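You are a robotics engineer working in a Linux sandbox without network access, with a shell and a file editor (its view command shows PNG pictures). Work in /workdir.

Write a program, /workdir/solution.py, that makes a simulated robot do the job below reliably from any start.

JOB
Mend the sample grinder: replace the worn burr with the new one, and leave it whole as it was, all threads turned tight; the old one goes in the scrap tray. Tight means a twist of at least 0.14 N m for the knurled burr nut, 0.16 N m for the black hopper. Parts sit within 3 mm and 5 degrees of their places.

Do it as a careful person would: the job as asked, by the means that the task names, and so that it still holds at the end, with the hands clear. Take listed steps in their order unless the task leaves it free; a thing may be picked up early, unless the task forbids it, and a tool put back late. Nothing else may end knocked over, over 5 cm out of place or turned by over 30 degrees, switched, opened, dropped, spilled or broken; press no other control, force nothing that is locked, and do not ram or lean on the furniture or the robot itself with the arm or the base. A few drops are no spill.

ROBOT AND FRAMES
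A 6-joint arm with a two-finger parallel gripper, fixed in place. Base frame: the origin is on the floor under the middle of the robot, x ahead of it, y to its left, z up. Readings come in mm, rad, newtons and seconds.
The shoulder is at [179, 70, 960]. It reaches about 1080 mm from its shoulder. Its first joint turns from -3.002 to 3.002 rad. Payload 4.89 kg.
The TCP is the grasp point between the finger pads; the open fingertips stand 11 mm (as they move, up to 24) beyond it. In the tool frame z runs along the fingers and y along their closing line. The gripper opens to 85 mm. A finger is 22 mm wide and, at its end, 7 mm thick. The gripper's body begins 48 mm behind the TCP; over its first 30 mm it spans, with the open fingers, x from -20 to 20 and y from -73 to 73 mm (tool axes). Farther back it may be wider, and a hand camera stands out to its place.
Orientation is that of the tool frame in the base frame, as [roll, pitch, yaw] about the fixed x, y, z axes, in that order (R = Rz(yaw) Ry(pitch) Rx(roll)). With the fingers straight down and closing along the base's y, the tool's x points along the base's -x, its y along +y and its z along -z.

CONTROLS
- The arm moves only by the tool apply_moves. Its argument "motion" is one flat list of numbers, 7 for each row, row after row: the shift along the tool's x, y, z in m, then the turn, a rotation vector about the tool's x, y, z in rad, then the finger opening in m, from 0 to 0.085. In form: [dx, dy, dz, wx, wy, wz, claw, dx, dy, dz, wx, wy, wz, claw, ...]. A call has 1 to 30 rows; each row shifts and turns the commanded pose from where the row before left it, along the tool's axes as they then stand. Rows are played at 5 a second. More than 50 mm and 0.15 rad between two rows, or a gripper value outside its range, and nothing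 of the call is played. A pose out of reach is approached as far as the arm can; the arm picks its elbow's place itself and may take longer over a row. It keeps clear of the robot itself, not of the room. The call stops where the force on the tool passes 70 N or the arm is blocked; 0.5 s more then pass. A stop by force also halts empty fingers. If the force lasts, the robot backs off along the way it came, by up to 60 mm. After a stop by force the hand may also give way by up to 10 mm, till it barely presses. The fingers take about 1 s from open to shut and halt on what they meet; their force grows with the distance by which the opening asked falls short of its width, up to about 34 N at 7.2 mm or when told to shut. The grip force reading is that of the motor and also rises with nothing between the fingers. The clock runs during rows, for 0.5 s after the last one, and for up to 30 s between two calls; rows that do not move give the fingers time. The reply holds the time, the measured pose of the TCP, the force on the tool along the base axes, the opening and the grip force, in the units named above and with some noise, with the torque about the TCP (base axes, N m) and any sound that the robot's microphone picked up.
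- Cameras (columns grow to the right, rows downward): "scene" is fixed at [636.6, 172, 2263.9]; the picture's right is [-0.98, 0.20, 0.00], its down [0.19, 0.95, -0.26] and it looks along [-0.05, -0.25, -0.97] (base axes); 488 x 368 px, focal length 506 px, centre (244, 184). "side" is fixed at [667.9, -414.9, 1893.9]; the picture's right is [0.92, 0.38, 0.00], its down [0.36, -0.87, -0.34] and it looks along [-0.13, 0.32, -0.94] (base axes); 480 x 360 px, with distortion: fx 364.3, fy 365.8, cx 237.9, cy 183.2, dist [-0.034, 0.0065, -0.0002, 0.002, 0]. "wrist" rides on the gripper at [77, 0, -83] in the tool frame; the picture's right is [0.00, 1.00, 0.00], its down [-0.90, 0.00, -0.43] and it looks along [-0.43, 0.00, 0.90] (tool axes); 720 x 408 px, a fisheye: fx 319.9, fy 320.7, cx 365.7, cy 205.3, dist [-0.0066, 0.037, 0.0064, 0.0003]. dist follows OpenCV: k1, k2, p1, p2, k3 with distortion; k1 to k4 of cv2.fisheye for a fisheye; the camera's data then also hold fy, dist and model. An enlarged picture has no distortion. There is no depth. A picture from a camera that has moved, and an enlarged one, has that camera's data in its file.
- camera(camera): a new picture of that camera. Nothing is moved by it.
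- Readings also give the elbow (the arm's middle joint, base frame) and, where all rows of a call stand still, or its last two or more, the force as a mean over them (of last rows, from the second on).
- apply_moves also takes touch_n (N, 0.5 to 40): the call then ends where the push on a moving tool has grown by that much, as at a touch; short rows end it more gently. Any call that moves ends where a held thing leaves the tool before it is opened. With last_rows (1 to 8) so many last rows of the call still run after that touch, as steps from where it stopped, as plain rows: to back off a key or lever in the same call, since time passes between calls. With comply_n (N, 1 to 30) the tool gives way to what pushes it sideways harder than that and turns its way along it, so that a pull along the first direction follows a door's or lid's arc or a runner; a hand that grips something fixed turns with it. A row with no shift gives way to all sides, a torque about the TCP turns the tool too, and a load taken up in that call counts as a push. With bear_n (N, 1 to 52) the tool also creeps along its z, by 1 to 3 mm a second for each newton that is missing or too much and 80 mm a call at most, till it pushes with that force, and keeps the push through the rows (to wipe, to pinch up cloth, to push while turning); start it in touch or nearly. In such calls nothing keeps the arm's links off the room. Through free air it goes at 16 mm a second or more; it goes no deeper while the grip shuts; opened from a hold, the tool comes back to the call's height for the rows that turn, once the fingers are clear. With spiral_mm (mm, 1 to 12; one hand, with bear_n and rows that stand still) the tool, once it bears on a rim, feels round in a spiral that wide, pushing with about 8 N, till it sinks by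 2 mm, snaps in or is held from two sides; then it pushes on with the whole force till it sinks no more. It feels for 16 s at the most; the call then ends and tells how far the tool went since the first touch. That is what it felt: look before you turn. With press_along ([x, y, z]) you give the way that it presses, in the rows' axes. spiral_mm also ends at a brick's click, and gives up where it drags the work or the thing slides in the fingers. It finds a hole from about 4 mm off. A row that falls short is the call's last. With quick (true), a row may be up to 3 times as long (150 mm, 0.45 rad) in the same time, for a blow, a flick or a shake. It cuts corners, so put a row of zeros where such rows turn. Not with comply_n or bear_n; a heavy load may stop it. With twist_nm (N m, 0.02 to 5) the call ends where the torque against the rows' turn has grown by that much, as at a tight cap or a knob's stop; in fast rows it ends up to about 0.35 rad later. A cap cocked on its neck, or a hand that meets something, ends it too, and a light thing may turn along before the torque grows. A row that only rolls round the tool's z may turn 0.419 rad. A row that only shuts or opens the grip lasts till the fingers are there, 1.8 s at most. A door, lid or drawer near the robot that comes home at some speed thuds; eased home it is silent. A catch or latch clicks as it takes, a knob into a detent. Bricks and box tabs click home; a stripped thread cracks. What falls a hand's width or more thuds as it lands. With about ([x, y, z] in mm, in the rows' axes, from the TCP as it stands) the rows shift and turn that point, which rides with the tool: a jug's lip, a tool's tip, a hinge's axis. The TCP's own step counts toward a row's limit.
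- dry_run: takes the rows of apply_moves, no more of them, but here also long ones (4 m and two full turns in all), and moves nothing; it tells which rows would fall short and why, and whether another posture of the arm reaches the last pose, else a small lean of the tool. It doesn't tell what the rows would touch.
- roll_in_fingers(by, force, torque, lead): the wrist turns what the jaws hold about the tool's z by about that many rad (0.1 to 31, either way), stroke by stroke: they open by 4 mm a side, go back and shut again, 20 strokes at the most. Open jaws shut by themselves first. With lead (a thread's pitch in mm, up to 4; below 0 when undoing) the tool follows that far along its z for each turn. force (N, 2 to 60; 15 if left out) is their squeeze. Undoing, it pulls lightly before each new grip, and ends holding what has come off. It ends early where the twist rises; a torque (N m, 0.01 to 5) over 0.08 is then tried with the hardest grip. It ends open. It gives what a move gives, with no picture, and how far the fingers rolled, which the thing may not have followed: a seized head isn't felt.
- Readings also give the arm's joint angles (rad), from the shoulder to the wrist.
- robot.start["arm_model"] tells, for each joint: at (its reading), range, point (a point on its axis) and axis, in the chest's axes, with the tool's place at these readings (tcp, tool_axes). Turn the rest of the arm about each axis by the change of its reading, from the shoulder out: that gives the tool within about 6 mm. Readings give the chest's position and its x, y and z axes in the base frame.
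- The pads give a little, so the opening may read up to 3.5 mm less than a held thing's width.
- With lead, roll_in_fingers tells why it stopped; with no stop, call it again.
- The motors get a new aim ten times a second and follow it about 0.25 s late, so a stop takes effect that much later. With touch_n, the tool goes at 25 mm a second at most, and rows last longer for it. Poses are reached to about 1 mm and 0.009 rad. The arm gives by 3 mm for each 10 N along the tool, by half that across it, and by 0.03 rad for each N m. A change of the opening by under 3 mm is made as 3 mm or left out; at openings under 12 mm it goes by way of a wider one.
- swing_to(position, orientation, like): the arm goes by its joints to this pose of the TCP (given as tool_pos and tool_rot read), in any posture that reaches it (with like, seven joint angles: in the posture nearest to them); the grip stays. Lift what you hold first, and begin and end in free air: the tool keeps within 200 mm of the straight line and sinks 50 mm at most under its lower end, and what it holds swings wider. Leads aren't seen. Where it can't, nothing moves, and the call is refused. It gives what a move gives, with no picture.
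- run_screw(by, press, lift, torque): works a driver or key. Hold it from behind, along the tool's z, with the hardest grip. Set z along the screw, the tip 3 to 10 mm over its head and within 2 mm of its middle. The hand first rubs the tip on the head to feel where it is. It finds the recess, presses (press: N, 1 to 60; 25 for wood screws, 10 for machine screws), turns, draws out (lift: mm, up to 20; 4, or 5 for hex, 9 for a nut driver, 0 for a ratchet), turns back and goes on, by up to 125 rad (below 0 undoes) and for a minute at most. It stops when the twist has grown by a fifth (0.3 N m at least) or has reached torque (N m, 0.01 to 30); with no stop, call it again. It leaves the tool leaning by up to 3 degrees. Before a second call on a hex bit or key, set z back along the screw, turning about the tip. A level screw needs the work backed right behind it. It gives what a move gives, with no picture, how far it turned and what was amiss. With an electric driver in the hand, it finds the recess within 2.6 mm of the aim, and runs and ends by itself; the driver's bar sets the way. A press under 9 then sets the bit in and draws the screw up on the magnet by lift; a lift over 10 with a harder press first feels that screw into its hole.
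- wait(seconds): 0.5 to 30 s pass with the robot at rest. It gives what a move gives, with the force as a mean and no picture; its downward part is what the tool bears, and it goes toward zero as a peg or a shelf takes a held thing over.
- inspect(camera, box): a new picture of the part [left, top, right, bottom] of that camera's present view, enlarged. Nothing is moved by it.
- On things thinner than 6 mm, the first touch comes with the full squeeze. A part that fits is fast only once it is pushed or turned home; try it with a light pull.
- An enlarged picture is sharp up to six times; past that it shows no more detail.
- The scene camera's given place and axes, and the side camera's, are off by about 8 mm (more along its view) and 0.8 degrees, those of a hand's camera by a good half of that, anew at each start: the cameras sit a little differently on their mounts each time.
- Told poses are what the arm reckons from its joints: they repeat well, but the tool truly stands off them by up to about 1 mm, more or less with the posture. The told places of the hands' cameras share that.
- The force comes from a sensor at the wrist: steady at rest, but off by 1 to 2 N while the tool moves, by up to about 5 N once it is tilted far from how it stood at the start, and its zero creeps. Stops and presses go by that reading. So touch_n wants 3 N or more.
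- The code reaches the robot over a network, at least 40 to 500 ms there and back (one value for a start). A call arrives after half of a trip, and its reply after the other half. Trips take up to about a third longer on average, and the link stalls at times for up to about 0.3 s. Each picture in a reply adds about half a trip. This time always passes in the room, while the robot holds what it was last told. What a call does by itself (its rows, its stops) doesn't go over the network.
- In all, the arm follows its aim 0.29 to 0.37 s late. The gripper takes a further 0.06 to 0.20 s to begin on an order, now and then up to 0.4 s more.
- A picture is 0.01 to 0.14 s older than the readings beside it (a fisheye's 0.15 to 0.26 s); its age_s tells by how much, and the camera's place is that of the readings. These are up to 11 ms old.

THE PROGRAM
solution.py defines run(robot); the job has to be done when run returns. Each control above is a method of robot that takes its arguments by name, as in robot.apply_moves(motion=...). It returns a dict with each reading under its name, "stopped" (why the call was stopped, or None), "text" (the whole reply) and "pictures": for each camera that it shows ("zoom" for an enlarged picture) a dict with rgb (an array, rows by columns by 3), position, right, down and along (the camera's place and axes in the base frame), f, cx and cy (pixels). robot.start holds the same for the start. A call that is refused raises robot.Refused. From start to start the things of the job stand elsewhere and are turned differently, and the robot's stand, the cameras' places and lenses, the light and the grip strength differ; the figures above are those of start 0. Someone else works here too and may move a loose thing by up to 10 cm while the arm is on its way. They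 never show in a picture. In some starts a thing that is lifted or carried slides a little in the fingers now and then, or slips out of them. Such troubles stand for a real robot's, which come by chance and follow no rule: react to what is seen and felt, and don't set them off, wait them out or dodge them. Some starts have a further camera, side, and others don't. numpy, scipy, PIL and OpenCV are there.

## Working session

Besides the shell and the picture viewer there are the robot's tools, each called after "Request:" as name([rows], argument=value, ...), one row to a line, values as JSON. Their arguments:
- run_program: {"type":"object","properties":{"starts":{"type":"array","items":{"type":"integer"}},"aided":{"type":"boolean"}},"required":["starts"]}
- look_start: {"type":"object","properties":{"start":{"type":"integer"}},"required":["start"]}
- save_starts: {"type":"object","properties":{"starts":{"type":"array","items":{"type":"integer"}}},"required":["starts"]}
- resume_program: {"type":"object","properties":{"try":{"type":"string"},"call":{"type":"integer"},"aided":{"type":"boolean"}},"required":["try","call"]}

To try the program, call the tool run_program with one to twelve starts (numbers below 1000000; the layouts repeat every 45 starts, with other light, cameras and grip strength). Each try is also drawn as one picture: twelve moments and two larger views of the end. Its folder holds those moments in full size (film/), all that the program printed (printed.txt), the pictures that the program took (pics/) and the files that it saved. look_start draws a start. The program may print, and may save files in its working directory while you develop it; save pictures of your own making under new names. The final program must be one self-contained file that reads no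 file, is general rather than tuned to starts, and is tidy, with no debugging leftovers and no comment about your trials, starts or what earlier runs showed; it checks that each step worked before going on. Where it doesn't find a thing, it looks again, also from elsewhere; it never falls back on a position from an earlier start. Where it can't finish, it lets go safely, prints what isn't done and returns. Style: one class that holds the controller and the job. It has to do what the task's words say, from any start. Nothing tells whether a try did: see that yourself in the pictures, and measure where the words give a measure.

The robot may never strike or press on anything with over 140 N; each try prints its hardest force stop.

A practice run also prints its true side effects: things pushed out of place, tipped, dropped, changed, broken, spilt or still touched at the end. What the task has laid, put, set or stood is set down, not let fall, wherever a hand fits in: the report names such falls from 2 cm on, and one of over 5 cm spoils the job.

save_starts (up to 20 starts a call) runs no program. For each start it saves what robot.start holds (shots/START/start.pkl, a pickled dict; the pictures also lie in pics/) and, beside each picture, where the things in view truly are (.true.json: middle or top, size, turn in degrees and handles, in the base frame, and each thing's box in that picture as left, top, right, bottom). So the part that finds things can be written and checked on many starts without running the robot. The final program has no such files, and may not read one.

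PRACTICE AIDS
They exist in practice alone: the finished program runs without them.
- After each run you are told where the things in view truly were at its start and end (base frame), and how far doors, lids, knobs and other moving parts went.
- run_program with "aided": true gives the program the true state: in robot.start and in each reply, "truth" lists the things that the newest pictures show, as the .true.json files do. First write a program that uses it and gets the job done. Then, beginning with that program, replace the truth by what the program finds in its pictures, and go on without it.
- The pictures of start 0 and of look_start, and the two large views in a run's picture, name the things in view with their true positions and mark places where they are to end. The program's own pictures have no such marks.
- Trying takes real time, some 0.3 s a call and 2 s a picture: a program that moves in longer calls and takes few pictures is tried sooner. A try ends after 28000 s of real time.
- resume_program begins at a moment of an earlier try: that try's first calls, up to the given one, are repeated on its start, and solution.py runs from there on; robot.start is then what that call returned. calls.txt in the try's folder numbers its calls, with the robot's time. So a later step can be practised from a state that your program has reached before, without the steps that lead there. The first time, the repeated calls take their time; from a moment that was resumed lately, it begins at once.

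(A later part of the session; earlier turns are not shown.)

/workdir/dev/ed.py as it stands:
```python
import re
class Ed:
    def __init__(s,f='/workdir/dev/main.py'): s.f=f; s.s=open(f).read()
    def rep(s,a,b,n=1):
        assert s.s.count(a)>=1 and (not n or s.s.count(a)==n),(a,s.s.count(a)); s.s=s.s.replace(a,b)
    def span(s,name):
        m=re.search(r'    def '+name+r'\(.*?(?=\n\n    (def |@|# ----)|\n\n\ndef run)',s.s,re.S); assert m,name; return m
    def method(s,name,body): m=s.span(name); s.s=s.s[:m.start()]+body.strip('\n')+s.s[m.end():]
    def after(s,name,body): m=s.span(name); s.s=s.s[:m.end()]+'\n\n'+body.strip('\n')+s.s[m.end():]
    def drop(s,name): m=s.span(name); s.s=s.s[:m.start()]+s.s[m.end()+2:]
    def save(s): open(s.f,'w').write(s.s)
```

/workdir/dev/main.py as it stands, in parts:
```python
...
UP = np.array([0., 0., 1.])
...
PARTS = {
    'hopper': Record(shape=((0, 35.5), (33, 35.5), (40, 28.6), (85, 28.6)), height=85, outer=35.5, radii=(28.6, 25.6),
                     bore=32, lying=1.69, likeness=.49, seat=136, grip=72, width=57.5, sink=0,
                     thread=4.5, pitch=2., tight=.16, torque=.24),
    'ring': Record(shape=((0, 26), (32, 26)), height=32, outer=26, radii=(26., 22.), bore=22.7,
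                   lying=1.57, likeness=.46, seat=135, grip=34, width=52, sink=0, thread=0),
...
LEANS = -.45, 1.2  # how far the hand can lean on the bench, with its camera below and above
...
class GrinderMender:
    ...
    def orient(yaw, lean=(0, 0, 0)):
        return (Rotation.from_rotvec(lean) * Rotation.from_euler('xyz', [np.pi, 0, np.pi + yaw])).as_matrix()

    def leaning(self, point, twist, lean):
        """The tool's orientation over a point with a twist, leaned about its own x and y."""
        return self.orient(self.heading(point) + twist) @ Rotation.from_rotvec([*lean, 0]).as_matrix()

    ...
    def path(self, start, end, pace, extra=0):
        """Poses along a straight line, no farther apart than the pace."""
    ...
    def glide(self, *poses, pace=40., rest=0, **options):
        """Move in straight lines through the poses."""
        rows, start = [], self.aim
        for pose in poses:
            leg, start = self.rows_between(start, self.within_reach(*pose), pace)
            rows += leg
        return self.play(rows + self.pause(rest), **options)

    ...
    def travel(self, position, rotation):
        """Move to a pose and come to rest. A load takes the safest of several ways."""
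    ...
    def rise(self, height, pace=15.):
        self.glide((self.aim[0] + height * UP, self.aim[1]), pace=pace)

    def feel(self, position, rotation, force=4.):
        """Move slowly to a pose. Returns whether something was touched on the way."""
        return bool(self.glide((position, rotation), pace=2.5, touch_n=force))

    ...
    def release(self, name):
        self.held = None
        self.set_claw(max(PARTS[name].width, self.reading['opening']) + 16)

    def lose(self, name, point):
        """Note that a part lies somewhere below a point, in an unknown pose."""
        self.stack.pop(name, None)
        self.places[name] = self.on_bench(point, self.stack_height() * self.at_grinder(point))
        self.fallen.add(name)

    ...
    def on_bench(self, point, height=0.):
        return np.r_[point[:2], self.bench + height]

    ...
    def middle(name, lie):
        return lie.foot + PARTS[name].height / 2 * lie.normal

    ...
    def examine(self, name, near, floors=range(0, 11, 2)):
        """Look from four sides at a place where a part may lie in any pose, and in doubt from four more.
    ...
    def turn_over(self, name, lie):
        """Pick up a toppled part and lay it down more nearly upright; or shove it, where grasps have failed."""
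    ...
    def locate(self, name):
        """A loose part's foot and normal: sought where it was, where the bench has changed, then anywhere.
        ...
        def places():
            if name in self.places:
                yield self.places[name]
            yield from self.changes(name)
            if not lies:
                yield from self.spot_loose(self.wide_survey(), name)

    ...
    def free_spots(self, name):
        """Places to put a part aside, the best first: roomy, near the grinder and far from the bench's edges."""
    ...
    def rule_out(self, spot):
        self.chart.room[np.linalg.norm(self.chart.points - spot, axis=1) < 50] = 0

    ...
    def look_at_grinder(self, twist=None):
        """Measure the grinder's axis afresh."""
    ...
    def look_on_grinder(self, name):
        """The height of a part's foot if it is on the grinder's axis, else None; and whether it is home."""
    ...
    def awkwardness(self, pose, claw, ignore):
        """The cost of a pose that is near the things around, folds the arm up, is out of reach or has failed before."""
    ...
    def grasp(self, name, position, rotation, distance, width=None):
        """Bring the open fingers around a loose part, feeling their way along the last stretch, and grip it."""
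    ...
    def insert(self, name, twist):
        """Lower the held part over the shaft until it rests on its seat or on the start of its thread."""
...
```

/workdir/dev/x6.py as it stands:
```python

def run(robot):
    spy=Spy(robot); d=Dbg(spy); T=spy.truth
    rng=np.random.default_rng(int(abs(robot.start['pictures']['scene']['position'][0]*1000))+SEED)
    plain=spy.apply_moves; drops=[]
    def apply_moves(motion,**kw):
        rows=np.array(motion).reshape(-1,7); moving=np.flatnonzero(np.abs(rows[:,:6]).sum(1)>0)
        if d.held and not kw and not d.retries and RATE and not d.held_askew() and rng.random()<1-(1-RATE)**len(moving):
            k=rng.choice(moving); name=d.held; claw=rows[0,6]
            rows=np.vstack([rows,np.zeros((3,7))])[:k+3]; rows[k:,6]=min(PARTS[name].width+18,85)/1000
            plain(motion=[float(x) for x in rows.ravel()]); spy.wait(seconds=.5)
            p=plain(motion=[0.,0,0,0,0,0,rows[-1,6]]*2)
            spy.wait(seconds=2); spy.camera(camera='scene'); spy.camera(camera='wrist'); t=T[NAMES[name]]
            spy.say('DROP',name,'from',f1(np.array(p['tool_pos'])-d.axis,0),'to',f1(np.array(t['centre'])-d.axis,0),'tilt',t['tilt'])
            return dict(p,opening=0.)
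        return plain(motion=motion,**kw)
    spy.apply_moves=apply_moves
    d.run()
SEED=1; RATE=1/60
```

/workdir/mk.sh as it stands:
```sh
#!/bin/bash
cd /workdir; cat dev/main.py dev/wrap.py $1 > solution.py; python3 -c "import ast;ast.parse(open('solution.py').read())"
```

```bash
cd /workdir && awk '/> fit nut/{f=1} f' runs/037_start150/log.txt | cut -c1-210 | head -60; echo; awk '/> fit new burr/{f=1} f' runs/037_start151/log.txt | cut -c1-210 | grep -v "m hopper" | head -70
```

```text
 208  444.5 > fit nut
 208  444.5 > look_at_grinder
 211  446.7    m neck r=0.94 q=1.00 c=(774.0 -319.5 1058.0) n=(0.0 0.0) vs axis(0.3 0.6 1.2) (-0.17 -0.25)True
 211  446.7 < look_at_grinder axis (773.9 -319.6 910.1)
 211  446.7 > pick nut
 211  446.7 > find_loose nut
 214  452.5    m hopper r=0.42 q=0.52 c=(710.8 -178.8 995.9) n=(0.0 0.0) err(92.8 22.2 1.4) truetilt 0 (-0.15 -0.20)True
 215  452.5    m nut r=0.89 q=1.00 c=(630.0 -380.2 924.5) n=(0.0 0.0) err(-0.0 0.8 -0.0) truetilt 0 (0.07 0.84)True
 218  459.8    m nut r=0.88 q=0.98 c=(630.1 -380.2 925.5) n=(0.0 0.0) err(0.1 0.8 1.0) truetilt 0 (0.08 0.88)True
 223  471.0    ~ {} heard: thud p (658.0 -386.7 1070.7) F (-0.5 -0.3 -0.3) op 38.9
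 228  476.1 DROP nut from (-116 -67 160) to (-164 -65 10) tilt 90
 228  476.1 > lose nut (658.3 -386.5 1070.3)
 228  476.1 ! fit InterruptedError('the nut slipped out of the fingers')
 228  476.1 > clear_hand
 231  480.0 > fit nut
 231  480.0 > pick nut
 231  480.0 > find_loose nut
 241  501.9    lie nut score 0.51 c=(613.0 -385.4 922.4) n=(0.50 -0.87 0.00) tilt 90 err (3.0 -0.4 2.4) truetilt 90 yaw 113.0
 249  538.6    lie nut score 0.81 c=(610.9 -384.4 920.4) n=(0.91 0.42 0.00) tilt 90 err (0.9 0.6 0.4) truetilt 90 yaw 113.0
 249  538.6 > turn_over nut
 255  585.6 > lay_down
 257  591.3    ~ {'touch_n': 4.0} stopped in row 14: touch p (594.3 -380.0 935.9) F (0.4 -0.7 0.5) op 14.8
 263  599.8    m hopper r=0.43 q=0.55 c=(700.3 -173.7 994.6) n=(0.0 0.0) err(82.3 27.3 0.1) truetilt 0 (-0.15 -0.21)True
 264  599.8    m hopper r=0.41 q=0.70 c=(676.7 -182.2 996.3) n=(0.0 0.0) err(58.7 18.8 1.8) truetilt 0 (0.02 -0.02)True
 272  618.9    lie nut score 0.81 c=(594.9 -379.8 920.4) n=(0.98 0.17 0.00) tilt 90 err (0.9 1.2 0.4) truetilt 90 yaw 101.0
 272  618.9 > turn_over nut
 278  656.9 > lay_down
 280  662.4    ~ {'touch_n': 4.0} stopped in row 14: touch p (593.4 -379.8 936.0) F (0.4 -0.4 0.8) op 15.1
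 286  670.9    m hopper r=0.41 q=0.60 c=(701.8 -171.9 992.5) n=(0.0 0.0) err(83.8 29.1 -2.0) truetilt 0 (-0.14 -0.21)True
 294  689.7    lie nut score 0.80 c=(593.8 -379.8 920.4) n=(0.98 0.17 0.00) tilt 90 err (0.8 1.2 0.4) truetilt 90 yaw 100.0
 294  689.7 > turn_over nut
 300  727.5 > lay_down
 302  733.0    ~ {'touch_n': 4.0} stopped in row 14: touch p (594.0 -379.9 936.1) F (0.0 -0.1 0.4) op 14.8
 308  741.4    m nut r=0.35 q=0.60 c=(574.9 -327.4 935.8) n=(0.0 0.0) err(-19.1 52.6 8.3) truetilt 90 (-0.06 -0.12)False
 316  760.8    lie nut score 0.81 c=(594.3 -379.3 920.4) n=(0.98 0.17 0.00) tilt 90 err (0.3 0.7 0.4) truetilt 90 yaw 100.0
 316  760.8 > turn_over nut
 322  798.9 > lay_down
 324  804.3    ~ {'touch_n': 4.0} stopped in row 13: touch p (594.0 -380.3 936.0) F (0.5 0.1 0.4) op 15.1
 330  812.7    m hopper r=0.41 q=0.72 c=(676.8 -175.9 993.8) n=(0.0 0.0) err(58.8 25.1 -0.7) truetilt 0 (-0.01 -0.04)True
 338  832.1    lie nut score 0.81 c=(594.3 -379.3 920.4) n=(0.98 0.17 0.00) tilt 90 err (0.3 1.7 0.4) truetilt 90 yaw 101.0
 338  832.1 > turn_over nut
 344  869.0 > lay_down
 346  874.5    ~ {'touch_n': 4.0} stopped in row 14: touch p (593.6 -380.3 936.6) F (0.4 0.1 1.0) op 15.1
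 352  882.8    m hopper r=0.42 q=0.58 c=(699.7 -178.2 995.2) n=(0.0 0.0) err(81.7 22.8 0.7) truetilt 0 (-0.15 -0.21)True
 353  882.8    m nut r=0.36 q=0.69 c=(574.7 -327.8 939.3) n=(0.0 0.0) err(-19.3 53.2 11.8) truetilt 90 (-0.06 -0.12)False
 361  902.5    lie nut score 0.81 c=(594.3 -379.8 920.4) n=(0.98 0.17 0.00) tilt 90 err (0.3 1.2 0.4) truetilt 90 yaw 101.0
 361  902.5 > turn_over nut
 367  940.2 > lay_down
 369  945.6    ~ {'touch_n': 4.0} stopped in row 13: touch p (593.4 -379.8 935.8) F (0.3 -0.2 0.1) op 15.1
 372  950.6 ! find_loose InterruptedError('the nut does not stand up')
 372  950.6 ! pick InterruptedError('the nut does not stand up')
 372  950.6 ! fit InterruptedError('the nut does not stand up')
 372  950.6 > clear_hand
 375  954.8 > fit nut
 375  954.8 > pick nut
 375  954.8 > find_loose nut
 378  958.2    m hopper r=0.42 q=0.57 c=(702.2 -171.1 992.4) n=(0.0 0.0) err(84.2 29.9 -2.1) truetilt 0 (-0.15 -0.20)True
 379  958.2    m hopper r=0.41 q=0.68 c=(676.6 -176.5 995.0) n=(0.0 0.0) err(58.6 24.5 0.5) truetilt 0 (-0.01 -0.05)True
 387  978.4    lie nut score 0.77 c=(593.8 -379.8 920.4) n=(0.98 0.17 0.00) tilt 90 err (-0.2 1.2 0.4) truetilt 90 yaw 101.0
 387  978.4 > turn_over nut

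 168  365.4 > fit new burr
 168  365.4 > look_at_grinder
 171  370.2    m neck r=0.94 q=1.00 c=(532.5 -321.4 1057.6) n=(0.0 0.0) vs axis(-0.1 0.2 0.9) (-0.18 -0.24)True
 171  370.2 < look_at_grinder axis (532.5 -321.5 910.0)
 171  370.2 > pick new burr
 171  370.2 > find_loose new burr
 176  374.4    m new burr r=0.91 q=1.00 c=(459.2 -159.4 929.3) n=(0.0 0.0) err(1.2 -0.4 -4.7) truetilt 0 (-0.19 -0.26)True
 180  383.4    m new burr r=0.87 q=1.00 c=(459.7 -159.7 931.5) n=(0.0 0.0) err(1.7 -0.7 -2.5) truetilt 0 (-0.17 -0.24)True
 185  398.1    ~ {} heard: thud, thud p (532.4 -321.6 1137.1) F (-0.3 0.4 0.2) op 50.9
 187  400.6    ~ {} heard: thud p (532.5 -321.4 1137.2) F (0.0 0.4 0.0) op 50.9
 190  403.4 DROP new burr from (-0 0 227) to (900 1217 -896) tilt 110
 190  403.4 > lose new burr (532.3 -321.7 1136.8)
 190  403.4 ! fit InterruptedError('the new burr slipped out of the fingers')
 190  403.4 > clear_hand
 193  407.1 > fit new burr
 193  407.1 > search_grinder new burr
 195  410.6    m new burr r=0.36 q=0.59 c=(530.6 -322.4 1081.9) n=(0.0 0.0) err(-902.4 -1218.4 1055.9) truetilt 110 (-0.16 -0.18)True
 197  415.0    m new burr r=0.28 q=0.40 c=(530.7 -323.6 1072.4) n=(0.0 0.0) err(-902.3 -1219.6 1046.4) truetilt 110 (-0.16 -0.22)True
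 205  432.6    lie new burr score 0.61 c=(542.7 -320.6 1056.8) n=(0.94 0.09 -0.34) tilt 110 err (-890.3 -1216.6 1042.8) truetilt 110 yaw -96.0
 205  432.6 > turn_over new burr
 208  475.7    ~ {'touch_n': 5.0} stopped in row 26: touch p (550.2 -319.2 1077.4) F (0.2 0.4 2.2) op 47.4
 208  475.7 ! turn_over InterruptedError('the fingers met something on their way to the new burr')
 208  475.7 ! search_grinder InterruptedError('the fingers met something on their way to the new burr')
 208  475.7 ! fit InterruptedError('the fingers met something on their way to the new burr')
 208  475.7 > clear_hand
 211  479.2 > fit new burr
 211  479.2 > search_grinder new burr
 213  482.5    m new burr r=0.31 q=0.57 c=(530.9 -322.2 1078.7) n=(0.0 0.0) err(-902.1 -1218.2 1052.7) truetilt 110 (-0.16 -0.20)True
 215  486.8    m new burr r=0.26 q=0.48 c=(535.3 -322.6 1075.8) n=(0.0 0.0) err(-897.7 -1218.6 1049.8) truetilt 110 (-0.16 -0.20)True
 223  504.5    lie new burr score 0.63 c=(541.9 -318.9 1056.8) n=(0.92 0.17 -0.34) tilt 110 err (-891.1 -1214.9 1042.8) truetilt 110 yaw -96.0
 223  504.5 > turn_over new burr
 226  548.2    ~ {'touch_n': 5.0} stopped in row 26: touch p (549.1 -316.6 1077.5) F (0.0 -0.3 1.9) op 47.7
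 226  548.2 ! turn_over InterruptedError('the fingers met something on their way to the new burr')
 226  548.2 ! search_grinder InterruptedError('the fingers met something on their way to the new burr')
 226  548.2 ! fit InterruptedError('the fingers met something on their way to the new burr')
 226  548.2 > clear_hand
 229  551.7 > fit new burr
 229  551.7 > search_grinder new burr
 231  554.9    m new burr r=0.29 q=0.61 c=(529.9 -321.2 1077.5) n=(0.0 0.0) err(-903.1 -1217.2 1051.5) truetilt 110 (-0.16 -0.19)True
 233  559.2    m new burr r=0.26 q=0.54 c=(535.7 -320.2 1078.8) n=(0.0 0.0) err(-897.3 -1216.2 1052.8) truetilt 110 (-0.17 -0.22)True
 241  577.6    lie new burr score 0.62 c=(541.9 -319.8 1056.9) n=(0.94 0.00 -0.34) tilt 110 err (-891.1 -1215.8 1042.9) truetilt 110 yaw -96.0
 241  577.6 > turn_over new burr
 243  613.7    ~ {'touch_n': 5.0} stopped in row 25: touch p (549.0 -318.6 1077.3) F (0.1 -0.3 2.3) op 47.7
 243  613.7 ! turn_over InterruptedError('the fingers met something on their way to the new burr')
 243  613.7 ! search_grinder InterruptedError('the fingers met something on their way to the new burr')
 243  613.7 ! fit InterruptedError('the fingers met something on their way to the new burr')
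 243  613.7 > clear_hand
 247  617.2    m ring r=0.40 q=0.70 c=(763.3 -331.8 944.4) n=(0.0 0.0) err(87.3 74.2 2.4) truetilt 0 (-0.07 -0.18)False
 247  617.2 > fit new burr
 247  617.2 > search_grinder new burr
 249  620.9    m new burr r=0.42 q=0.60 c=(532.2 -319.8 1079.2) n=(0.0 0.0) err(-900.8 -1215.8 1053.2) truetilt 110 (-0.19 -0.28)True
 249  620.9 > look_at_grinder (0.0)
 252  624.7    m neck r=0.94 q=1.00 c=(532.2 -321.3 1057.6) n=(0.0 0.0) vs axis(-0.3 0.1 0.9) (-0.18 -0.24)True
 252  624.7 < look_at_grinder axis (532.3 -321.4 910.0)
 255  634.8 > lose new burr (532.3 -321.4 910.0)
 255  634.8 ! fit InterruptedError('the fingers did not get hold of the new burr')
 255  634.8 > clear_hand
 258  638.3 > fit new burr
 258  638.3 > search_grinder new burr
 260  641.6    m new burr r=0.39 q=0.52 c=(531.6 -323.5 1075.8) n=(0.0 0.0) err(-901.4 -1219.5 1049.8) truetilt 110 (-0.15 -0.20)True
 262  646.0    m new burr r=0.28 q=0.48 c=(532.9 -324.2 1080.3) n=(0.0 0.0) err(-900.1 -1220.2 1054.3) truetilt 110 (-0.18 -0.27)True
 270  664.1    lie new burr score 0.62 c=(542.5 -318.8 1056.9) n=(0.90 0.26 -0.34) tilt 110 err (-890.5 -1214.8 1042.9) truetilt 110 yaw -96.0
 270  664.1 > turn_over new burr
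 273  704.2    ~ {'touch_n': 5.0} stopped in row 12: touch p (559.2 -315.0 1094.8) F (-1.4 -0.2 2.5) op 46.1
 273  704.2 ! turn_over InterruptedError('the fingers met something on their way to the new burr')
 273  704.2 ! search_grinder InterruptedError('the fingers met something on their way to the new burr')
 273  704.2 ! fit InterruptedError('the fingers met something on their way to the new burr')
 273  704.2 > clear_hand
```

```bash
cd /workdir && awk '/> remove nut/{f=1} f' runs/037_start153/log.txt | cut -c1-210 | grep -v " roll " | head -50
```

```text
  79  153.9 > remove nut
  79  153.9 > find_spot nut
  81  157.8    . bare (0.997)
  81  157.8 > look_at_grinder (-2.8)
  84  163.7    m nut r=0.91 q=0.98 c=(657.9 -271.4 1093.2) n=(0.0 0.0) err(-0.1 0.6 1.7) truetilt 0 (0.06 0.84)True
  84  163.7 < look_at_grinder axis (657.8 -271.4 910.3)
  87  170.7 > unscrew nut
 120  242.4 > put_aside
 120  242.4 > set_down (777.5 -379.5 910.3) (-1.2) (7.0)
 126  248.8 DROP nut from (27 -15 230) to (105 -71 10) tilt 90
 126  248.8 > lose nut (684.4 -286.6 1140.3)
 126  248.8 ! set_down InterruptedError('the nut slipped out of the fingers')
 126  248.8 ! put_aside InterruptedError('the nut slipped out of the fingers')
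 126  248.8 ! remove InterruptedError('the nut slipped out of the fingers')
 126  248.8 > clear_hand
 129  251.4 > remove nut
 129  251.4 > search_grinder nut
 131  254.5    m nut r=0.43 q=0.58 c=(658.2 -275.5 1094.2) n=(0.0 0.0) err(-104.8 66.5 166.7) truetilt 90 (0.25 0.37)False
 132  254.5    m nut r=0.61 q=0.62 c=(658.5 -278.2 1097.6) n=(0.0 0.0) err(-104.5 63.8 170.1) truetilt 90 (0.26 0.37)False
 134  258.5    m nut r=0.41 q=0.63 c=(655.1 -272.6 1092.0) n=(0.0 0.0) err(-107.9 69.4 164.5) truetilt 90 (0.26 0.39)False
 135  258.5    m nut r=0.64 q=0.60 c=(651.5 -273.7 1097.8) n=(0.0 0.0) err(-111.5 68.3 170.3) truetilt 90 (0.26 0.40)False
 143  274.7    lie nut score 0.66 c=(657.3 -271.4 1070.8) n=(0.00 0.00 -1.00) tilt 180 err (-105.7 70.6 150.8) truetilt 90 yaw 20.0
 143  274.7 > look_at_grinder (-2.8)
 146  307.3    m nut r=0.77 q=0.97 c=(658.7 -271.9 1087.4) n=(0.0 0.0) err(-104.3 70.1 159.9) truetilt 90 (0.25 0.34)False
 149  309.8    m nut r=0.82 q=0.90 c=(658.7 -271.8 1092.4) n=(0.0 0.0) err(-104.3 70.2 164.9) truetilt 90 (0.25 0.35)False
 150  309.8    m nut r=0.59 q=0.71 c=(580.9 -391.6 1097.3) n=(0.0 0.0) err(-182.1 -49.6 169.8) truetilt 90 (-0.16 -0.23)False
 151  309.8    m nut r=0.48 q=0.60 c=(572.9 -316.0 1102.5) n=(0.0 0.0) err(-190.1 26.0 175.0) truetilt 90 (-0.03 -0.12)False
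 154  314.4    m nut r=0.82 q=1.00 c=(657.8 -270.5 1093.4) n=(0.0 0.0) err(-105.2 71.5 165.9) truetilt 90 (0.25 0.35)False
 155  314.4    m nut r=0.48 q=0.65 c=(574.8 -309.6 1112.2) n=(0.0 0.0) err(-188.2 32.4 184.7) truetilt 90 (-0.07 -0.15)False
 156  314.4    m nut r=0.67 q=0.76 c=(579.0 -380.1 1103.3) n=(0.0 0.0) err(-184.0 -38.1 175.8) truetilt 90 (-0.16 -0.22)False
 156  314.4 ! look_at_grinder InterruptedError('the grinder was not seen')
 156  314.4 ! remove InterruptedError('the grinder was not seen')
 156  314.4 > clear_hand
 159  317.1 > remove nut
 159  317.1 > look_at_grinder (-2.8)
 162  321.3    m nut r=0.77 q=0.96 c=(658.7 -272.0 1087.4) n=(0.0 0.0) err(-104.3 70.0 159.9) truetilt 90 (0.25 0.35)False
 165  323.8    m nut r=0.82 q=0.90 c=(658.7 -271.8 1092.5) n=(0.0 0.0) err(-104.3 70.2 165.0) truetilt 90 (0.25 0.35)False
 166  323.8    m nut r=0.62 q=0.73 c=(580.7 -391.6 1097.5) n=(0.0 0.0) err(-182.3 -49.6 170.0) truetilt 90 (-0.16 -0.23)False
 167  323.8    m nut r=0.47 q=0.59 c=(570.6 -323.0 1096.3) n=(0.0 0.0) err(-192.4 19.0 168.8) truetilt 90 (0.04 -0.01)False
 170  328.4    m nut r=0.81 q=1.00 c=(657.8 -270.3 1093.4) n=(0.0 0.0) err(-105.2 71.7 165.9) truetilt 90 (0.26 0.37)False
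 171  328.4    m nut r=0.48 q=0.64 c=(574.9 -309.3 1112.6) n=(0.0 0.0) err(-188.1 32.7 185.1) truetilt 90 (-0.05 -0.16)False
 172  328.4    m nut r=0.66 q=0.77 c=(578.8 -380.1 1103.0) n=(0.0 0.0) err(-184.2 -38.1 175.5) truetilt 90 (-0.16 -0.22)False
 172  328.4 ! look_at_grinder InterruptedError('the grinder was not seen')
 172  328.4 ! remove InterruptedError('the grinder was not seen')
 172  328.4 > clear_hand
 175  331.1 > remove nut
 175  331.1 > look_at_grinder (-2.8)
 178  335.2    m nut r=0.77 q=0.94 c=(658.7 -271.8 1087.4) n=(0.0 0.0) err(-104.3 70.2 159.9) truetilt 90 (0.25 0.35)False
 181  338.0    m nut r=0.80 q=0.89 c=(658.7 -272.1 1092.7) n=(0.0 0.0) err(-104.3 69.9 165.2) truetilt 90 (0.25 0.35)False
 182  338.0    m nut r=0.61 q=0.72 c=(580.8 -391.4 1097.9) n=(0.0 0.0) err(-182.2 -49.4 170.4) truetilt 90 (-0.16 -0.23)False
```

```bash
cd /workdir && grep -h "   lie .* c=([0-9.]* [-0-9.]* 1[01]" runs/*/log.txt -H | cut -c6-190; echo; grep -H -A1 "> lose" runs/0*/log.txt | grep -c "> lose"; grep -H "> search_grinder" runs/*/log.txt | cut -c6-80 | awk -F/ '{print $1}' | uniq -c | tr '\n' ' '
```

```text
021_start64/log.txt: 346  719.9    lie hopper score 0.35 c=(620.1 -375.8 1076.1) n=(0.98 0.17 -0.12) tilt 97 err (-167.9 -69.8 122.1) truetilt 76 yaw -51.0
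021_start92/log.txt: 381  940.6    lie hopper score 0.37 c=(680.7 -247.2 1084.4) n=(0.00 0.00 1.00) tilt 0 err (-144.3 69.8 132.4) truetilt 0 yaw -70.0
024_start101/log.txt: 294  662.9    lie ring score 0.68 c=(765.7 -251.0 1057.7) n=(0.00 0.00 1.00) tilt 0 err (84.7 -127.0 131.7) truetilt 0 yaw -177.0
024_start101/log.txt: 315  731.3    lie ring score 0.68 c=(765.6 -250.9 1057.7) n=(0.00 0.00 1.00) tilt 0 err (84.6 -126.9 131.7) truetilt 0 yaw -177.0
024_start101/log.txt: 336  796.9    lie ring score 0.67 c=(765.7 -252.1 1057.7) n=(0.00 0.00 1.00) tilt 0 err (84.7 -128.1 131.7) truetilt 0 yaw -177.0
024_start101/log.txt: 357  862.6    lie ring score 0.68 c=(765.6 -250.9 1057.7) n=(0.00 0.00 1.00) tilt 0 err (84.6 -126.9 131.7) truetilt 0 yaw -177.0
024_start101/log.txt: 378  926.8    lie ring score 0.67 c=(765.4 -250.8 1057.7) n=(0.00 0.00 1.00) tilt 0 err (84.4 -126.8 131.7) truetilt 0 yaw -177.0
024_start96/log.txt: 366 1056.2    lie nut score 0.64 c=(631.0 -252.8 1061.2) n=(0.00 0.00 1.00) tilt 0 err (-1.0 0.2 -1.8) truetilt 180 yaw 86.0
036_start142/log.txt: 419  867.1    lie hopper score 0.45 c=(648.4 -367.6 1093.9) n=(0.00 0.00 1.00) tilt 0 err (104.4 -191.6 141.9) truetilt 0 yaw 5.0
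036_start142/log.txt: 427  890.1    lie hopper score 0.43 c=(643.8 -369.9 1084.9) n=(0.00 0.00 1.00) tilt 0 err (99.8 -193.9 132.9) truetilt 0 yaw 5.0
036_start143/log.txt: 286  608.3    lie hopper score 0.40 c=(539.4 -386.9 1123.2) n=(-0.99 0.00 -0.12) tilt 97 err (-208.6 32.1 171.2) truetilt 0 yaw 19.0
037_start151/log.txt: 205  432.6    lie new burr score 0.61 c=(542.7 -320.6 1056.8) n=(0.94 0.09 -0.34) tilt 110 err (-890.3 -1216.6 1042.8) truetilt 110 yaw -96.0
037_start151/log.txt: 223  504.5    lie new burr score 0.63 c=(541.9 -318.9 1056.8) n=(0.92 0.17 -0.34) tilt 110 err (-891.1 -1214.9 1042.8) truetilt 110 yaw -96.0
037_start151/log.txt: 241  577.6    lie new burr score 0.62 c=(541.9 -319.8 1056.9) n=(0.94 0.00 -0.34) tilt 110 err (-891.1 -1215.8 1042.9) truetilt 110 yaw -96.0
037_start151/log.txt: 270  664.1    lie new burr score 0.62 c=(542.5 -318.8 1056.9) n=(0.90 0.26 -0.34) tilt 110 err (-890.5 -1214.8 1042.9) truetilt 110 yaw -96.0
037_start153/log.txt: 143  274.7    lie nut score 0.66 c=(657.3 -271.4 1070.8) n=(0.00 0.00 -1.00) tilt 180 err (-105.7 70.6 150.8) truetilt 90 yaw 20.0

71
      1 024_start100       5 024_start101       1 024_start103       2 024_start94       1 024_start95       1 024_start96       1 025_start21       2 025_start24       1 031_start72       1 036_start139       1 036_start142       1 036_start143       2 036_start144       6 037_start151       1 037_start152       1 037_start153       2 037_start154 
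```

```bash
cd /workdir && python3 - <<'E'
import sys; sys.path.insert(0,'dev')
from ed import Ed
e=Ed()
e.rep("""A loose part's foot and normal: sought where it was, where the bench has changed, then anywhere.
""","""A loose part's foot and normal, or None: sought where it was, where the bench has changed, then anywhere.
""")
e.rep("""        if not lies:
            raise InterruptedError(f'the {name} was not found on the bench')
""","""        if not lies:
            return None
""")
e.rep("""            lie = self.locate(name)
            if lie.normal[2] > .95:
""","""            lie = self.locate(name)
            if lie is None:
                self.lose(name, self.axis)
                raise InterruptedError(f'the {name} was not found on the bench')
            if lie.normal[2] > .95:
""")
e.rep("""        self.look_at_grinder(twist)
        try:
            self.reach_for""","""        try:
            self.look_at_grinder(twist)
            self.reach_for""")
e.method('search_grinder','''
    def search_grinder(self, name):
        """Seek a part that was lost over the grinder: on its axis, on the bench, and last askew on its top."""
        self.claw = 85.
        height, _ = self.look_on_grinder(name)
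        if height is None:
            if self.locate(name) is not None:
                return
            lie = self.examine(name, self.axis, range(132, 183, 3))
            if lie is None:
                raise InterruptedError(f'the {name} was not found')
            upright = (abs(lie.normal[2]) if name == 'nut' else lie.normal[2]) > .97
            if not upright or np.hypot(*(lie.foot - self.axis)[:2]) > 4:
                return self.turn_over(name, lie)
            height = max(self.middle(name, lie)[2] - PARTS[name].height / 2 - self.bench, PARTS[name].seat)
        self.stack[name] = height
        del self.places[name]
''')
e.rep("""        self.claw = grasp.claw
        self.grasp(name, position, rotation, 45, grasp.width)
""","""        if grasp.width != PARTS[name].width:
            self.rule_out(self.on_bench(middle))
        self.claw = grasp.claw
        self.grasp(name, position, rotation, 45, grasp.width)
""")
e.method('lay_down','''
    def lay_down(self):
        """Turn the held part as far toward upright as the hand can lean, and let it settle on a free spot.

        A part that is held by its ends needs room there for a grasp across it.
        """
        name = self.held
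        x, y, z = self.hold.normal
        by_ends = abs(y) > .5
        lean = 0. if by_ends else np.clip(np.arctan2(x, -z), *LEANS)
        options = []
        for rank, spot in enumerate(self.free_spots(name)):
            for twist in np.linspace(-2.8, 2.8, 21):
                rotation = self.leaning(spot, twist, (0, lean))
                rims = self.hold.rims @ rotation.T
                pose = spot - np.r_[rims[:, :2].mean(0), rims[:, 2].min()], rotation
                cost = self.awkwardness(pose, self.claw + 25, name) + 40 * rank
                if by_ends:
                    across = pose[0], self.leaning(spot, twist - np.copysign(np.pi / 2, y), (0, 0))
                    cost += self.awkwardness(across, PARTS[name].width + 14, name)
                options.append((cost, pose, spot))
        _, (position, rotation), spot = min(options, key=lambda option: option[0])
        self.travel(position + 26 * UP, rotation)
        if not self.feel(position - 12 * UP, rotation) or self.aim[0][2] > position[2] + 17:
            self.rule_out(spot)
            raise InterruptedError(f'the {name} could not be laid down')
        self.release(name)
        self.places[name] = self.spots[name] = spot
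        self.fallen.add(name)
        if name == 'nut':
            self.nut_normal = rotation @ self.hold.normal
        self.glide((self.aim[0] - 20 * rotation[:, 2] + 10 * UP, rotation), pace=8.)
        self.rise(2 * PARTS[name].outer + 25)
''')
e.save()
E
python3 - <<'E'
import sys; sys.path.insert(0,'/workdir/dev')
import importlib.util,numpy as np
spec=importlib.util.spec_from_file_location('m','/workdir/dev/main.py'); M=importlib.util.module_from_spec(spec); spec.loader.exec_module(M)
G=M.GrinderMender
for y in (1,-1):
    R=G.orient(.3); n=R@[0,y,0]; R2=G.orient(.3-np.copysign(np.pi/2,y)); print(y,(n@R2).round(2))
E
awk 'length>120' dev/main.py
```

```text
1 [ 1.  0. -0.]
-1 [ 1. -0.  0.]
```

```bash
cd /workdir && cp dev/main.py dev/main_v10.py && ./mk.sh dev/x6.py
```

```text
(no output)
```

Request:
run_program(starts=[150,153,155,156,157,158,159,160], aided=true)

```text
start 150: the program ran to its end; ended at 1047 s after 486 calls; force stops 0; side effects: none; picture: runs/038_start150/film.png
truly, at the start (base frame, mm): sample grinder middle [774.0, -298.0, 999.0], turned 179.0 degrees; new burr middle [648.0, -104.0, 922.0], turned 122.0 degrees; red cutting ring middle [774.0, -321.0, 1061.0], turned 179.0 degrees; knurled burr nut middle [774.0, -321.0, 1084.0], turned 179.0 degrees; black hopper middle [774.0, -321.0, 1088.0], turned 179.0 degrees; worn burr middle [774.0, -321.0, 1065.0], turned 179.0 degrees; scrap top [756.0, -106.0, 914.0], turned -172.0 degrees
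truly, at the end (base frame, mm): sample grinder middle [773.0, -298.0, 999.0], turned -179.0 degrees; new burr middle [773.0, -320.0, 1065.0], turned 106.0 degrees; red cutting ring middle [774.0, -321.0, 1061.0], turned -174.0 degrees; knurled burr nut middle [774.0, -320.0, 1084.0], turned 124.0 degrees; black hopper middle [774.0, -320.0, 1089.0], turned -27.0 degrees; worn burr middle [757.0, -108.0, 926.0], turned 161.0 degrees; scrap top [756.0, -106.0, 914.0], turned -172.0 degrees; scrap tray middle [756.0, -106.0, 921.0], turned -172.0 degrees; grinder leaflet middle [688.0, -509.0, 1043.0], turned -179.0 degrees; top sink unit drawer middle [896.0, -272.0, 777.0], slid to 0.0 (shut 0.0, open 475.0)
truly, parts that move: top sink unit drawer slides from 0 (shut) to 475 (open) mm: 0 at the start, 0 to 0 on the way, 0 at the end; second sink unit drawer slides from 0 (shut) to 475 (open) mm: 0 at the start, 0 to 0 on the way, 0 at the end
Setback: the new burr slipped out of the fingers.
Setback: the nut slipped out of the fingers.
Setback: the ring slipped out of the fingers.
Setback: the hopper slipped out of the fingers.
The grinder is mended.

start 153: the program ran to its end; ended at 1051 s after 515 calls; force stops 0; side effects: none; picture: runs/038_start153/film.png
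truly, at the start (base frame, mm): sample grinder middle [658.0, -250.0, 999.0], turned -179.0 degrees; new burr middle [654.0, -80.0, 922.0], turned -89.0 degrees; red cutting ring middle [658.0, -272.0, 1061.0], turned -179.0 degrees; knurled burr nut middle [658.0, -272.0, 1084.0], turned -179.0 degrees; black hopper middle [658.0, -272.0, 1088.0], turned -179.0 degrees; worn burr middle [658.0, -272.0, 1065.0], turned -179.0 degrees; scrap top [811.0, -248.0, 914.0], turned 147.0 degrees
truly, at the end (base frame, mm): sample grinder middle [658.0, -249.0, 999.0], turned -179.0 degrees; new burr middle [658.0, -272.0, 1065.0], turned -108.0 degrees; red cutting ring middle [658.0, -272.0, 1061.0], turned -160.0 degrees; knurled burr nut middle [658.0, -272.0, 1084.0], turned -21.0 degrees; black hopper middle [658.0, -272.0, 1089.0], turned 11.0 degrees; worn burr middle [810.0, -247.0, 926.0], turned 68.0 degrees; scrap top [811.0, -248.0, 914.0], turned 147.0 degrees; scrap tray middle [811.0, -248.0, 921.0], turned 147.0 degrees; grinder leaflet middle [653.0, -518.0, 1043.0], turned 178.0 degrees; tea towel middle [1101.0, -320.0, 911.0], its own corners [[896.0, -162.0, 911.0], [893.0, -463.0, 911.0], [1296.0, -472.0, 911.0], [1298.0, -171.0, 911.0]], 100% lying open; top sink unit drawer middle [846.0, -272.0, 777.0], slid to 0.0 (shut 0.0, open 475.0)
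truly, parts that move: top sink unit drawer slides from 0 (shut) to 475 (open) mm: 0 at the start, 0 to 0 on the way, 0 at the end; second sink unit drawer slides from 0 (shut) to 475 (open) mm: 0 at the start, 0 to 0 on the way, 0 at the end
Setback: the nut slipped out of the fingers.
Setback: the nut is upside down.
Setback: the ring slipped out of the fingers.
The grinder is mended.

start 155: the program ran to its end; ended at 927 s after 428 calls; force stops 0; side effects: none; picture: runs/038_start155/film.png
truly, at the start (base frame, mm): sample grinder middle [536.0, -262.0, 999.0], turned -180.0 degrees; new burr middle [723.0, -283.0, 922.0], turned 172.0 degrees; red cutting ring middle [537.0, -284.0, 1061.0], turned -180.0 degrees; knurled burr nut middle [537.0, -284.0, 1084.0], turned -180.0 degrees; black hopper middle [537.0, -284.0, 1088.0], turned -180.0 degrees; worn burr middle [537.0, -284.0, 1065.0], turned -180.0 degrees; scrap top [693.0, -140.0, 914.0], turned -148.0 degrees; grinder leaflet middle [630.0, -481.0, 1043.0], turned 179.0 degrees
truly, at the end (base frame, mm): sample grinder middle [536.0, -262.0, 999.0], turned -180.0 degrees; new burr middle [537.0, -285.0, 1065.0], turned 167.0 degrees; red cutting ring middle [537.0, -285.0, 1061.0], turned 162.0 degrees; knurled burr nut middle [537.0, -284.0, 1084.0], turned -163.0 degrees; black hopper middle [537.0, -284.0, 1089.0], turned -65.0 degrees; worn burr middle [694.0, -140.0, 926.0], turned -159.0 degrees; scrap top [693.0, -140.0, 914.0], turned -148.0 degrees; scrap tray middle [693.0, -140.0, 921.0], turned -148.0 degrees; grinder leaflet middle [630.0, -482.0, 1043.0], turned 179.0 degrees; top sink unit drawer middle [846.0, -272.0, 777.0], slid to 0.0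 (shut 0.0, open 475.0)
truly, parts that move: top sink unit drawer slides from 0 (shut) to 475 (open) mm: 0 at the start, 0 to 0 on the way, 0 at the end; second sink unit drawer slides from 0 (shut) to 475 (open) mm: 0 at the start, 0 to 0 on the way, 0 at the end
Setback: the hopper slipped out of the fingers.
Setback: the new burr slipped out of the fingers.
The grinder is mended.

start 156: the program ran to its end; ended at 787 s after 384 calls; force stops 0; side effects: none; picture: runs/038_start156/film.png
truly, at the start (base frame, mm): sample grinder middle [485.0, -331.0, 999.0], turned 152.0 degrees; new burr middle [569.0, -132.0, 922.0], turned 39.0 degrees; red cutting ring middle [474.0, -351.0, 1061.0], turned 152.0 degrees; knurled burr nut middle [474.0, -351.0, 1084.0], turned 152.0 degrees; black hopper middle [474.0, -351.0, 1088.0], turned 152.0 degrees; worn burr middle [474.0, -351.0, 1065.0], turned 152.0 degrees; scrap top [769.0, -323.0, 914.0], turned 68.0 degrees; grinder leaflet middle [628.0, -545.0, 1043.0], turned 180.0 degrees
truly, at the end (base frame, mm): sample grinder middle [484.0, -331.0, 999.0], turned 152.0 degrees; new burr middle [474.0, -351.0, 1065.0], turned 14.0 degrees; red cutting ring middle [474.0, -351.0, 1061.0], turned 126.0 degrees; knurled burr nut middle [474.0, -351.0, 1084.0], turned -115.0 degrees; black hopper middle [474.0, -351.0, 1089.0], turned 71.0 degrees; worn burr middle [769.0, -324.0, 926.0], turned 146.0 degrees; scrap top [769.0, -323.0, 914.0], turned 68.0 degrees; scrap tray middle [769.0, -323.0, 921.0], turned 68.0 degrees; grinder leaflet middle [628.0, -545.0, 1043.0], turned 180.0 degrees; tea towel middle [1051.0, -370.0, 911.0], its own corners [[846.0, -212.0, 911.0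], [843.0, -513.0, 911.0], [1246.0, -522.0, 911.0], [1248.0, -221.0, 911.0]], 100% lying open; top sink unit drawer middle [796.0, -322.0, 777.0], slid to 0.0 (shut 0.0, open 475.0)
truly, parts that move: top sink unit drawer slides from 0 (shut) to 475 (open) mm: 0 at the start, 0 to 0 on the way, 0 at the end; second sink unit drawer slides from 0 (shut) to 475 (open) mm: 0 at the start, 0 to 0 on the way, 0 at the end
Setback: the nut slipped out of the fingers.
Setback: the hopper sat badly in the fingers.
The grinder is mended.

start 157: the program ran to its end; ended at 637 s after 329 calls; force stops 0; side effects: none; picture: runs/038_start157/film.png
truly, at the start (base frame, mm): sample grinder middle [704.0, -245.0, 999.0], turned -169.0 degrees; new burr middle [854.0, -36.0, 922.0], turned 78.0 degrees; red cutting ring middle [709.0, -268.0, 1061.0], turned -169.0 degrees; knurled burr nut middle [709.0, -268.0, 1084.0], turned -169.0 degrees; black hopper middle [709.0, -268.0, 1088.0], turned -169.0 degrees; worn burr middle [709.0, -268.0, 1065.0], turned -169.0 degrees; scrap top [919.0, -190.0, 914.0], turned 53.0 degrees
truly, at the end (base frame, mm): sample grinder middle [704.0, -245.0, 999.0], turned -169.0 degrees; new burr middle [709.0, -267.0, 1065.0], turned 54.0 degrees; red cutting ring middle [709.0, -267.0, 1061.0], turned 123.0 degrees; knurled burr nut middle [709.0, -268.0, 1084.0], turned -160.0 degrees; black hopper middle [709.0, -268.0, 1089.0], turned 65.0 degrees; worn burr middle [919.0, -190.0, 926.0], turned -157.0 degrees; scrap top [919.0, -190.0, 914.0], turned 53.0 degrees; scrap tray middle [919.0, -190.0, 921.0], turned 53.0 degrees; grinder leaflet middle [780.0, -451.0, 1043.0], turned 180.0 degrees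; top sink unit drawer middle [996.0, -222.0, 777.0], slid to 0.0 (shut 0.0, open 475.0); tea towel middle [1251.0, -270.0, 911.0], its own corners [[1046.0, -112.0, 911.0], [1043.0, -413.0, 911.0], [1446.0, -422.0, 911.0], [1448.0, -121.0, 911.0]], 100% lying open
truly, parts that move: top sink unit drawer slides from 0 (shut) to 475 (open) mm: 0 at the start, 0 to 0 on the way, 0 at the end; second sink unit drawer slides from 0 (shut) to 475 (open) mm: 0 at the start, 0 to 0 on the way, 0 at the end
The grinder is mended.

start 158: the program ran to its end; ended at 816 s after 350 calls; force stops 0; side effects: none; picture: runs/038_start158/film.png
truly, at the start (base frame, mm): sample grinder middle [684.0, -246.0, 999.0], turned -180.0 degrees; new burr middle [559.0, -226.0, 922.0], turned 87.0 degrees; red cutting ring middle [684.0, -268.0, 1061.0], turned -180.0 degrees; knurled burr nut middle [684.0, -268.0, 1084.0], turned -180.0 degrees; black hopper middle [684.0, -268.0, 1088.0], turned -180.0 degrees; worn burr middle [684.0, -268.0, 1065.0], turned -180.0 degrees; scrap top [897.0, -260.0, 914.0], turned 15.0 degrees
truly, at the end (base frame, mm): sample grinder middle [684.0, -246.0, 999.0], turned -180.0 degrees; new burr middle [684.0, -268.0, 1065.0], turned 93.0 degrees; black hopper middle [684.0, -268.0, 1089.0], turned 57.0 degrees; worn burr middle [897.0, -261.0, 926.0], turned 172.0 degrees; scrap top [897.0, -260.0, 914.0], turned 15.0 degrees; scrap tray middle [897.0, -260.0, 921.0], turned 15.0 degrees; top sink unit drawer middle [946.0, -372.0, 777.0], slid to 0.0 (shut 0.0, open 475.0); grinder leaflet middle [776.0, -624.0, 1043.0], turned 178.0 degrees; tea towel middle [1201.0, -420.0, 911.0], its own corners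 [[996.0, -262.0, 911.0], [993.0, -563.0, 911.0], [1396.0, -572.0, 911.0], [1398.0, -271.0, 911.0]], 100% lying open
truly, parts that move: top sink unit drawer slides from 0 (shut) to 475 (open) mm: 0 at the start, 0 to 0 on the way, 0 at the end; second sink unit drawer slides from 0 (shut) to 475 (open) mm: 0 at the start, 0 to 0 on the way, 0 at the end
Setback: the nut slipped out of the fingers.
The grinder is mended.

start 159: the program ran to its end; ended at 1264 s after 517 calls; force stops 0; side effects: none; picture: runs/038_start159/film.png
truly, at the start (base frame, mm): sample grinder middle [613.0, -286.0, 999.0], turned -151.0 degrees; new burr middle [703.0, -120.0, 922.0], turned 169.0 degrees; red cutting ring middle [624.0, -306.0, 1061.0], turned -151.0 degrees; knurled burr nut middle [624.0, -306.0, 1084.0], turned -151.0 degrees; black hopper middle [624.0, -306.0, 1088.0], turned -151.0 degrees; worn burr middle [624.0, -306.0, 1065.0], turned -151.0 degrees; scrap top [810.0, -179.0, 914.0], turned 176.0 degrees
truly, at the end (base frame, mm): sample grinder middle [613.0, -286.0, 999.0], turned -151.0 degrees; new burr middle [624.0, -305.0, 1065.0], turned 148.0 degrees; red cutting ring middle [624.0, -306.0, 1061.0], turned -154.0 degrees; knurled burr nut middle [623.0, -306.0, 1084.0], turned -15.0 degrees; black hopper middle [623.0, -306.0, 1089.0], turned 83.0 degrees; worn burr middle [812.0, -182.0, 926.0], turned -168.0 degrees; scrap top [810.0, -179.0, 914.0], turned 176.0 degrees; scrap tray middle [810.0, -179.0, 921.0], turned 176.0 degrees; tea towel middle [1101.0, -320.0, 911.0], its own corners [[896.0, -162.0, 911.0], [893.0, -463.0, 911.0], [1296.0, -472.0, 911.0], [1298.0, -171.0, 911.0]], 100% lying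 open; top sink unit drawer middle [846.0, -272.0, 777.0], slid to 0.0 (shut 0.0, open 475.0); grinder leaflet middle [663.0, -518.0, 1043.0], turned -179.0 degrees
truly, parts that move: top sink unit drawer slides from 0 (shut) to 475 (open) mm: 0 at the start, 0 to 0 on the way, 0 at the end; second sink unit drawer slides from 0 (shut) to 475 (open) mm: 0 at the start, 0 to 0 on the way, 0 at the end
Setback: the nut slipped out of the fingers.
Setback: the nut sat badly in the fingers.
Setback: the nut is upside down.
Setback: the ring slipped out of the fingers.
The grinder is mended.

start 160: the program ran to its end; ended at 771 s after 389 calls; force stops 0; side effects: none; picture: runs/038_start160/film.png
truly, at the start (base frame, mm): sample grinder middle [553.0, -407.0, 999.0], turned 170.0 degrees; new burr middle [469.0, -252.0, 922.0], turned 154.0 degrees; red cutting ring middle [549.0, -430.0, 1061.0], turned 170.0 degrees; knurled burr nut middle [549.0, -430.0, 1084.0], turned 170.0 degrees; black hopper middle [549.0, -430.0, 1088.0], turned 170.0 degrees; scrap top [658.0, -201.0, 914.0], turned 175.0 degrees; scrap tray middle [658.0, -201.0, 921.0], turned 175.0 degrees
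truly, at the end (base frame, mm): sample grinder middle [553.0, -407.0, 999.0], turned 169.0 degrees; new burr middle [549.0, -430.0, 1065.0], turned 147.0 degrees; red cutting ring middle [548.0, -430.0, 1061.0], turned 146.0 degrees; black hopper middle [549.0, -430.0, 1089.0], turned -9.0 degrees; worn burr middle [658.0, -202.0, 926.0], turned 164.0 degrees; scrap top [658.0, -201.0, 914.0], turned 175.0 degrees; scrap tray middle [658.0, -201.0, 921.0], turned 175.0 degrees; top sink unit drawer middle [796.0, -372.0, 777.0], slid to 0.0 (shut 0.0, open 475.0); grinder leaflet middle [599.0, -624.0, 1043.0], turned -178.0 degrees
truly, parts that move: top sink unit drawer slides from 0 (shut) to 475 (open) mm: 0 at the start, 0 to 0 on the way, 0 at the end; second sink unit drawer slides from 0 (shut) to 475 (open) mm: 0 at the start, 0 to 0 on the way, 0 at the end
Setback: the hopper slipped out of the fingers.
Setback: the worn burr slipped out of the fingers.
The grinder is mended.
```

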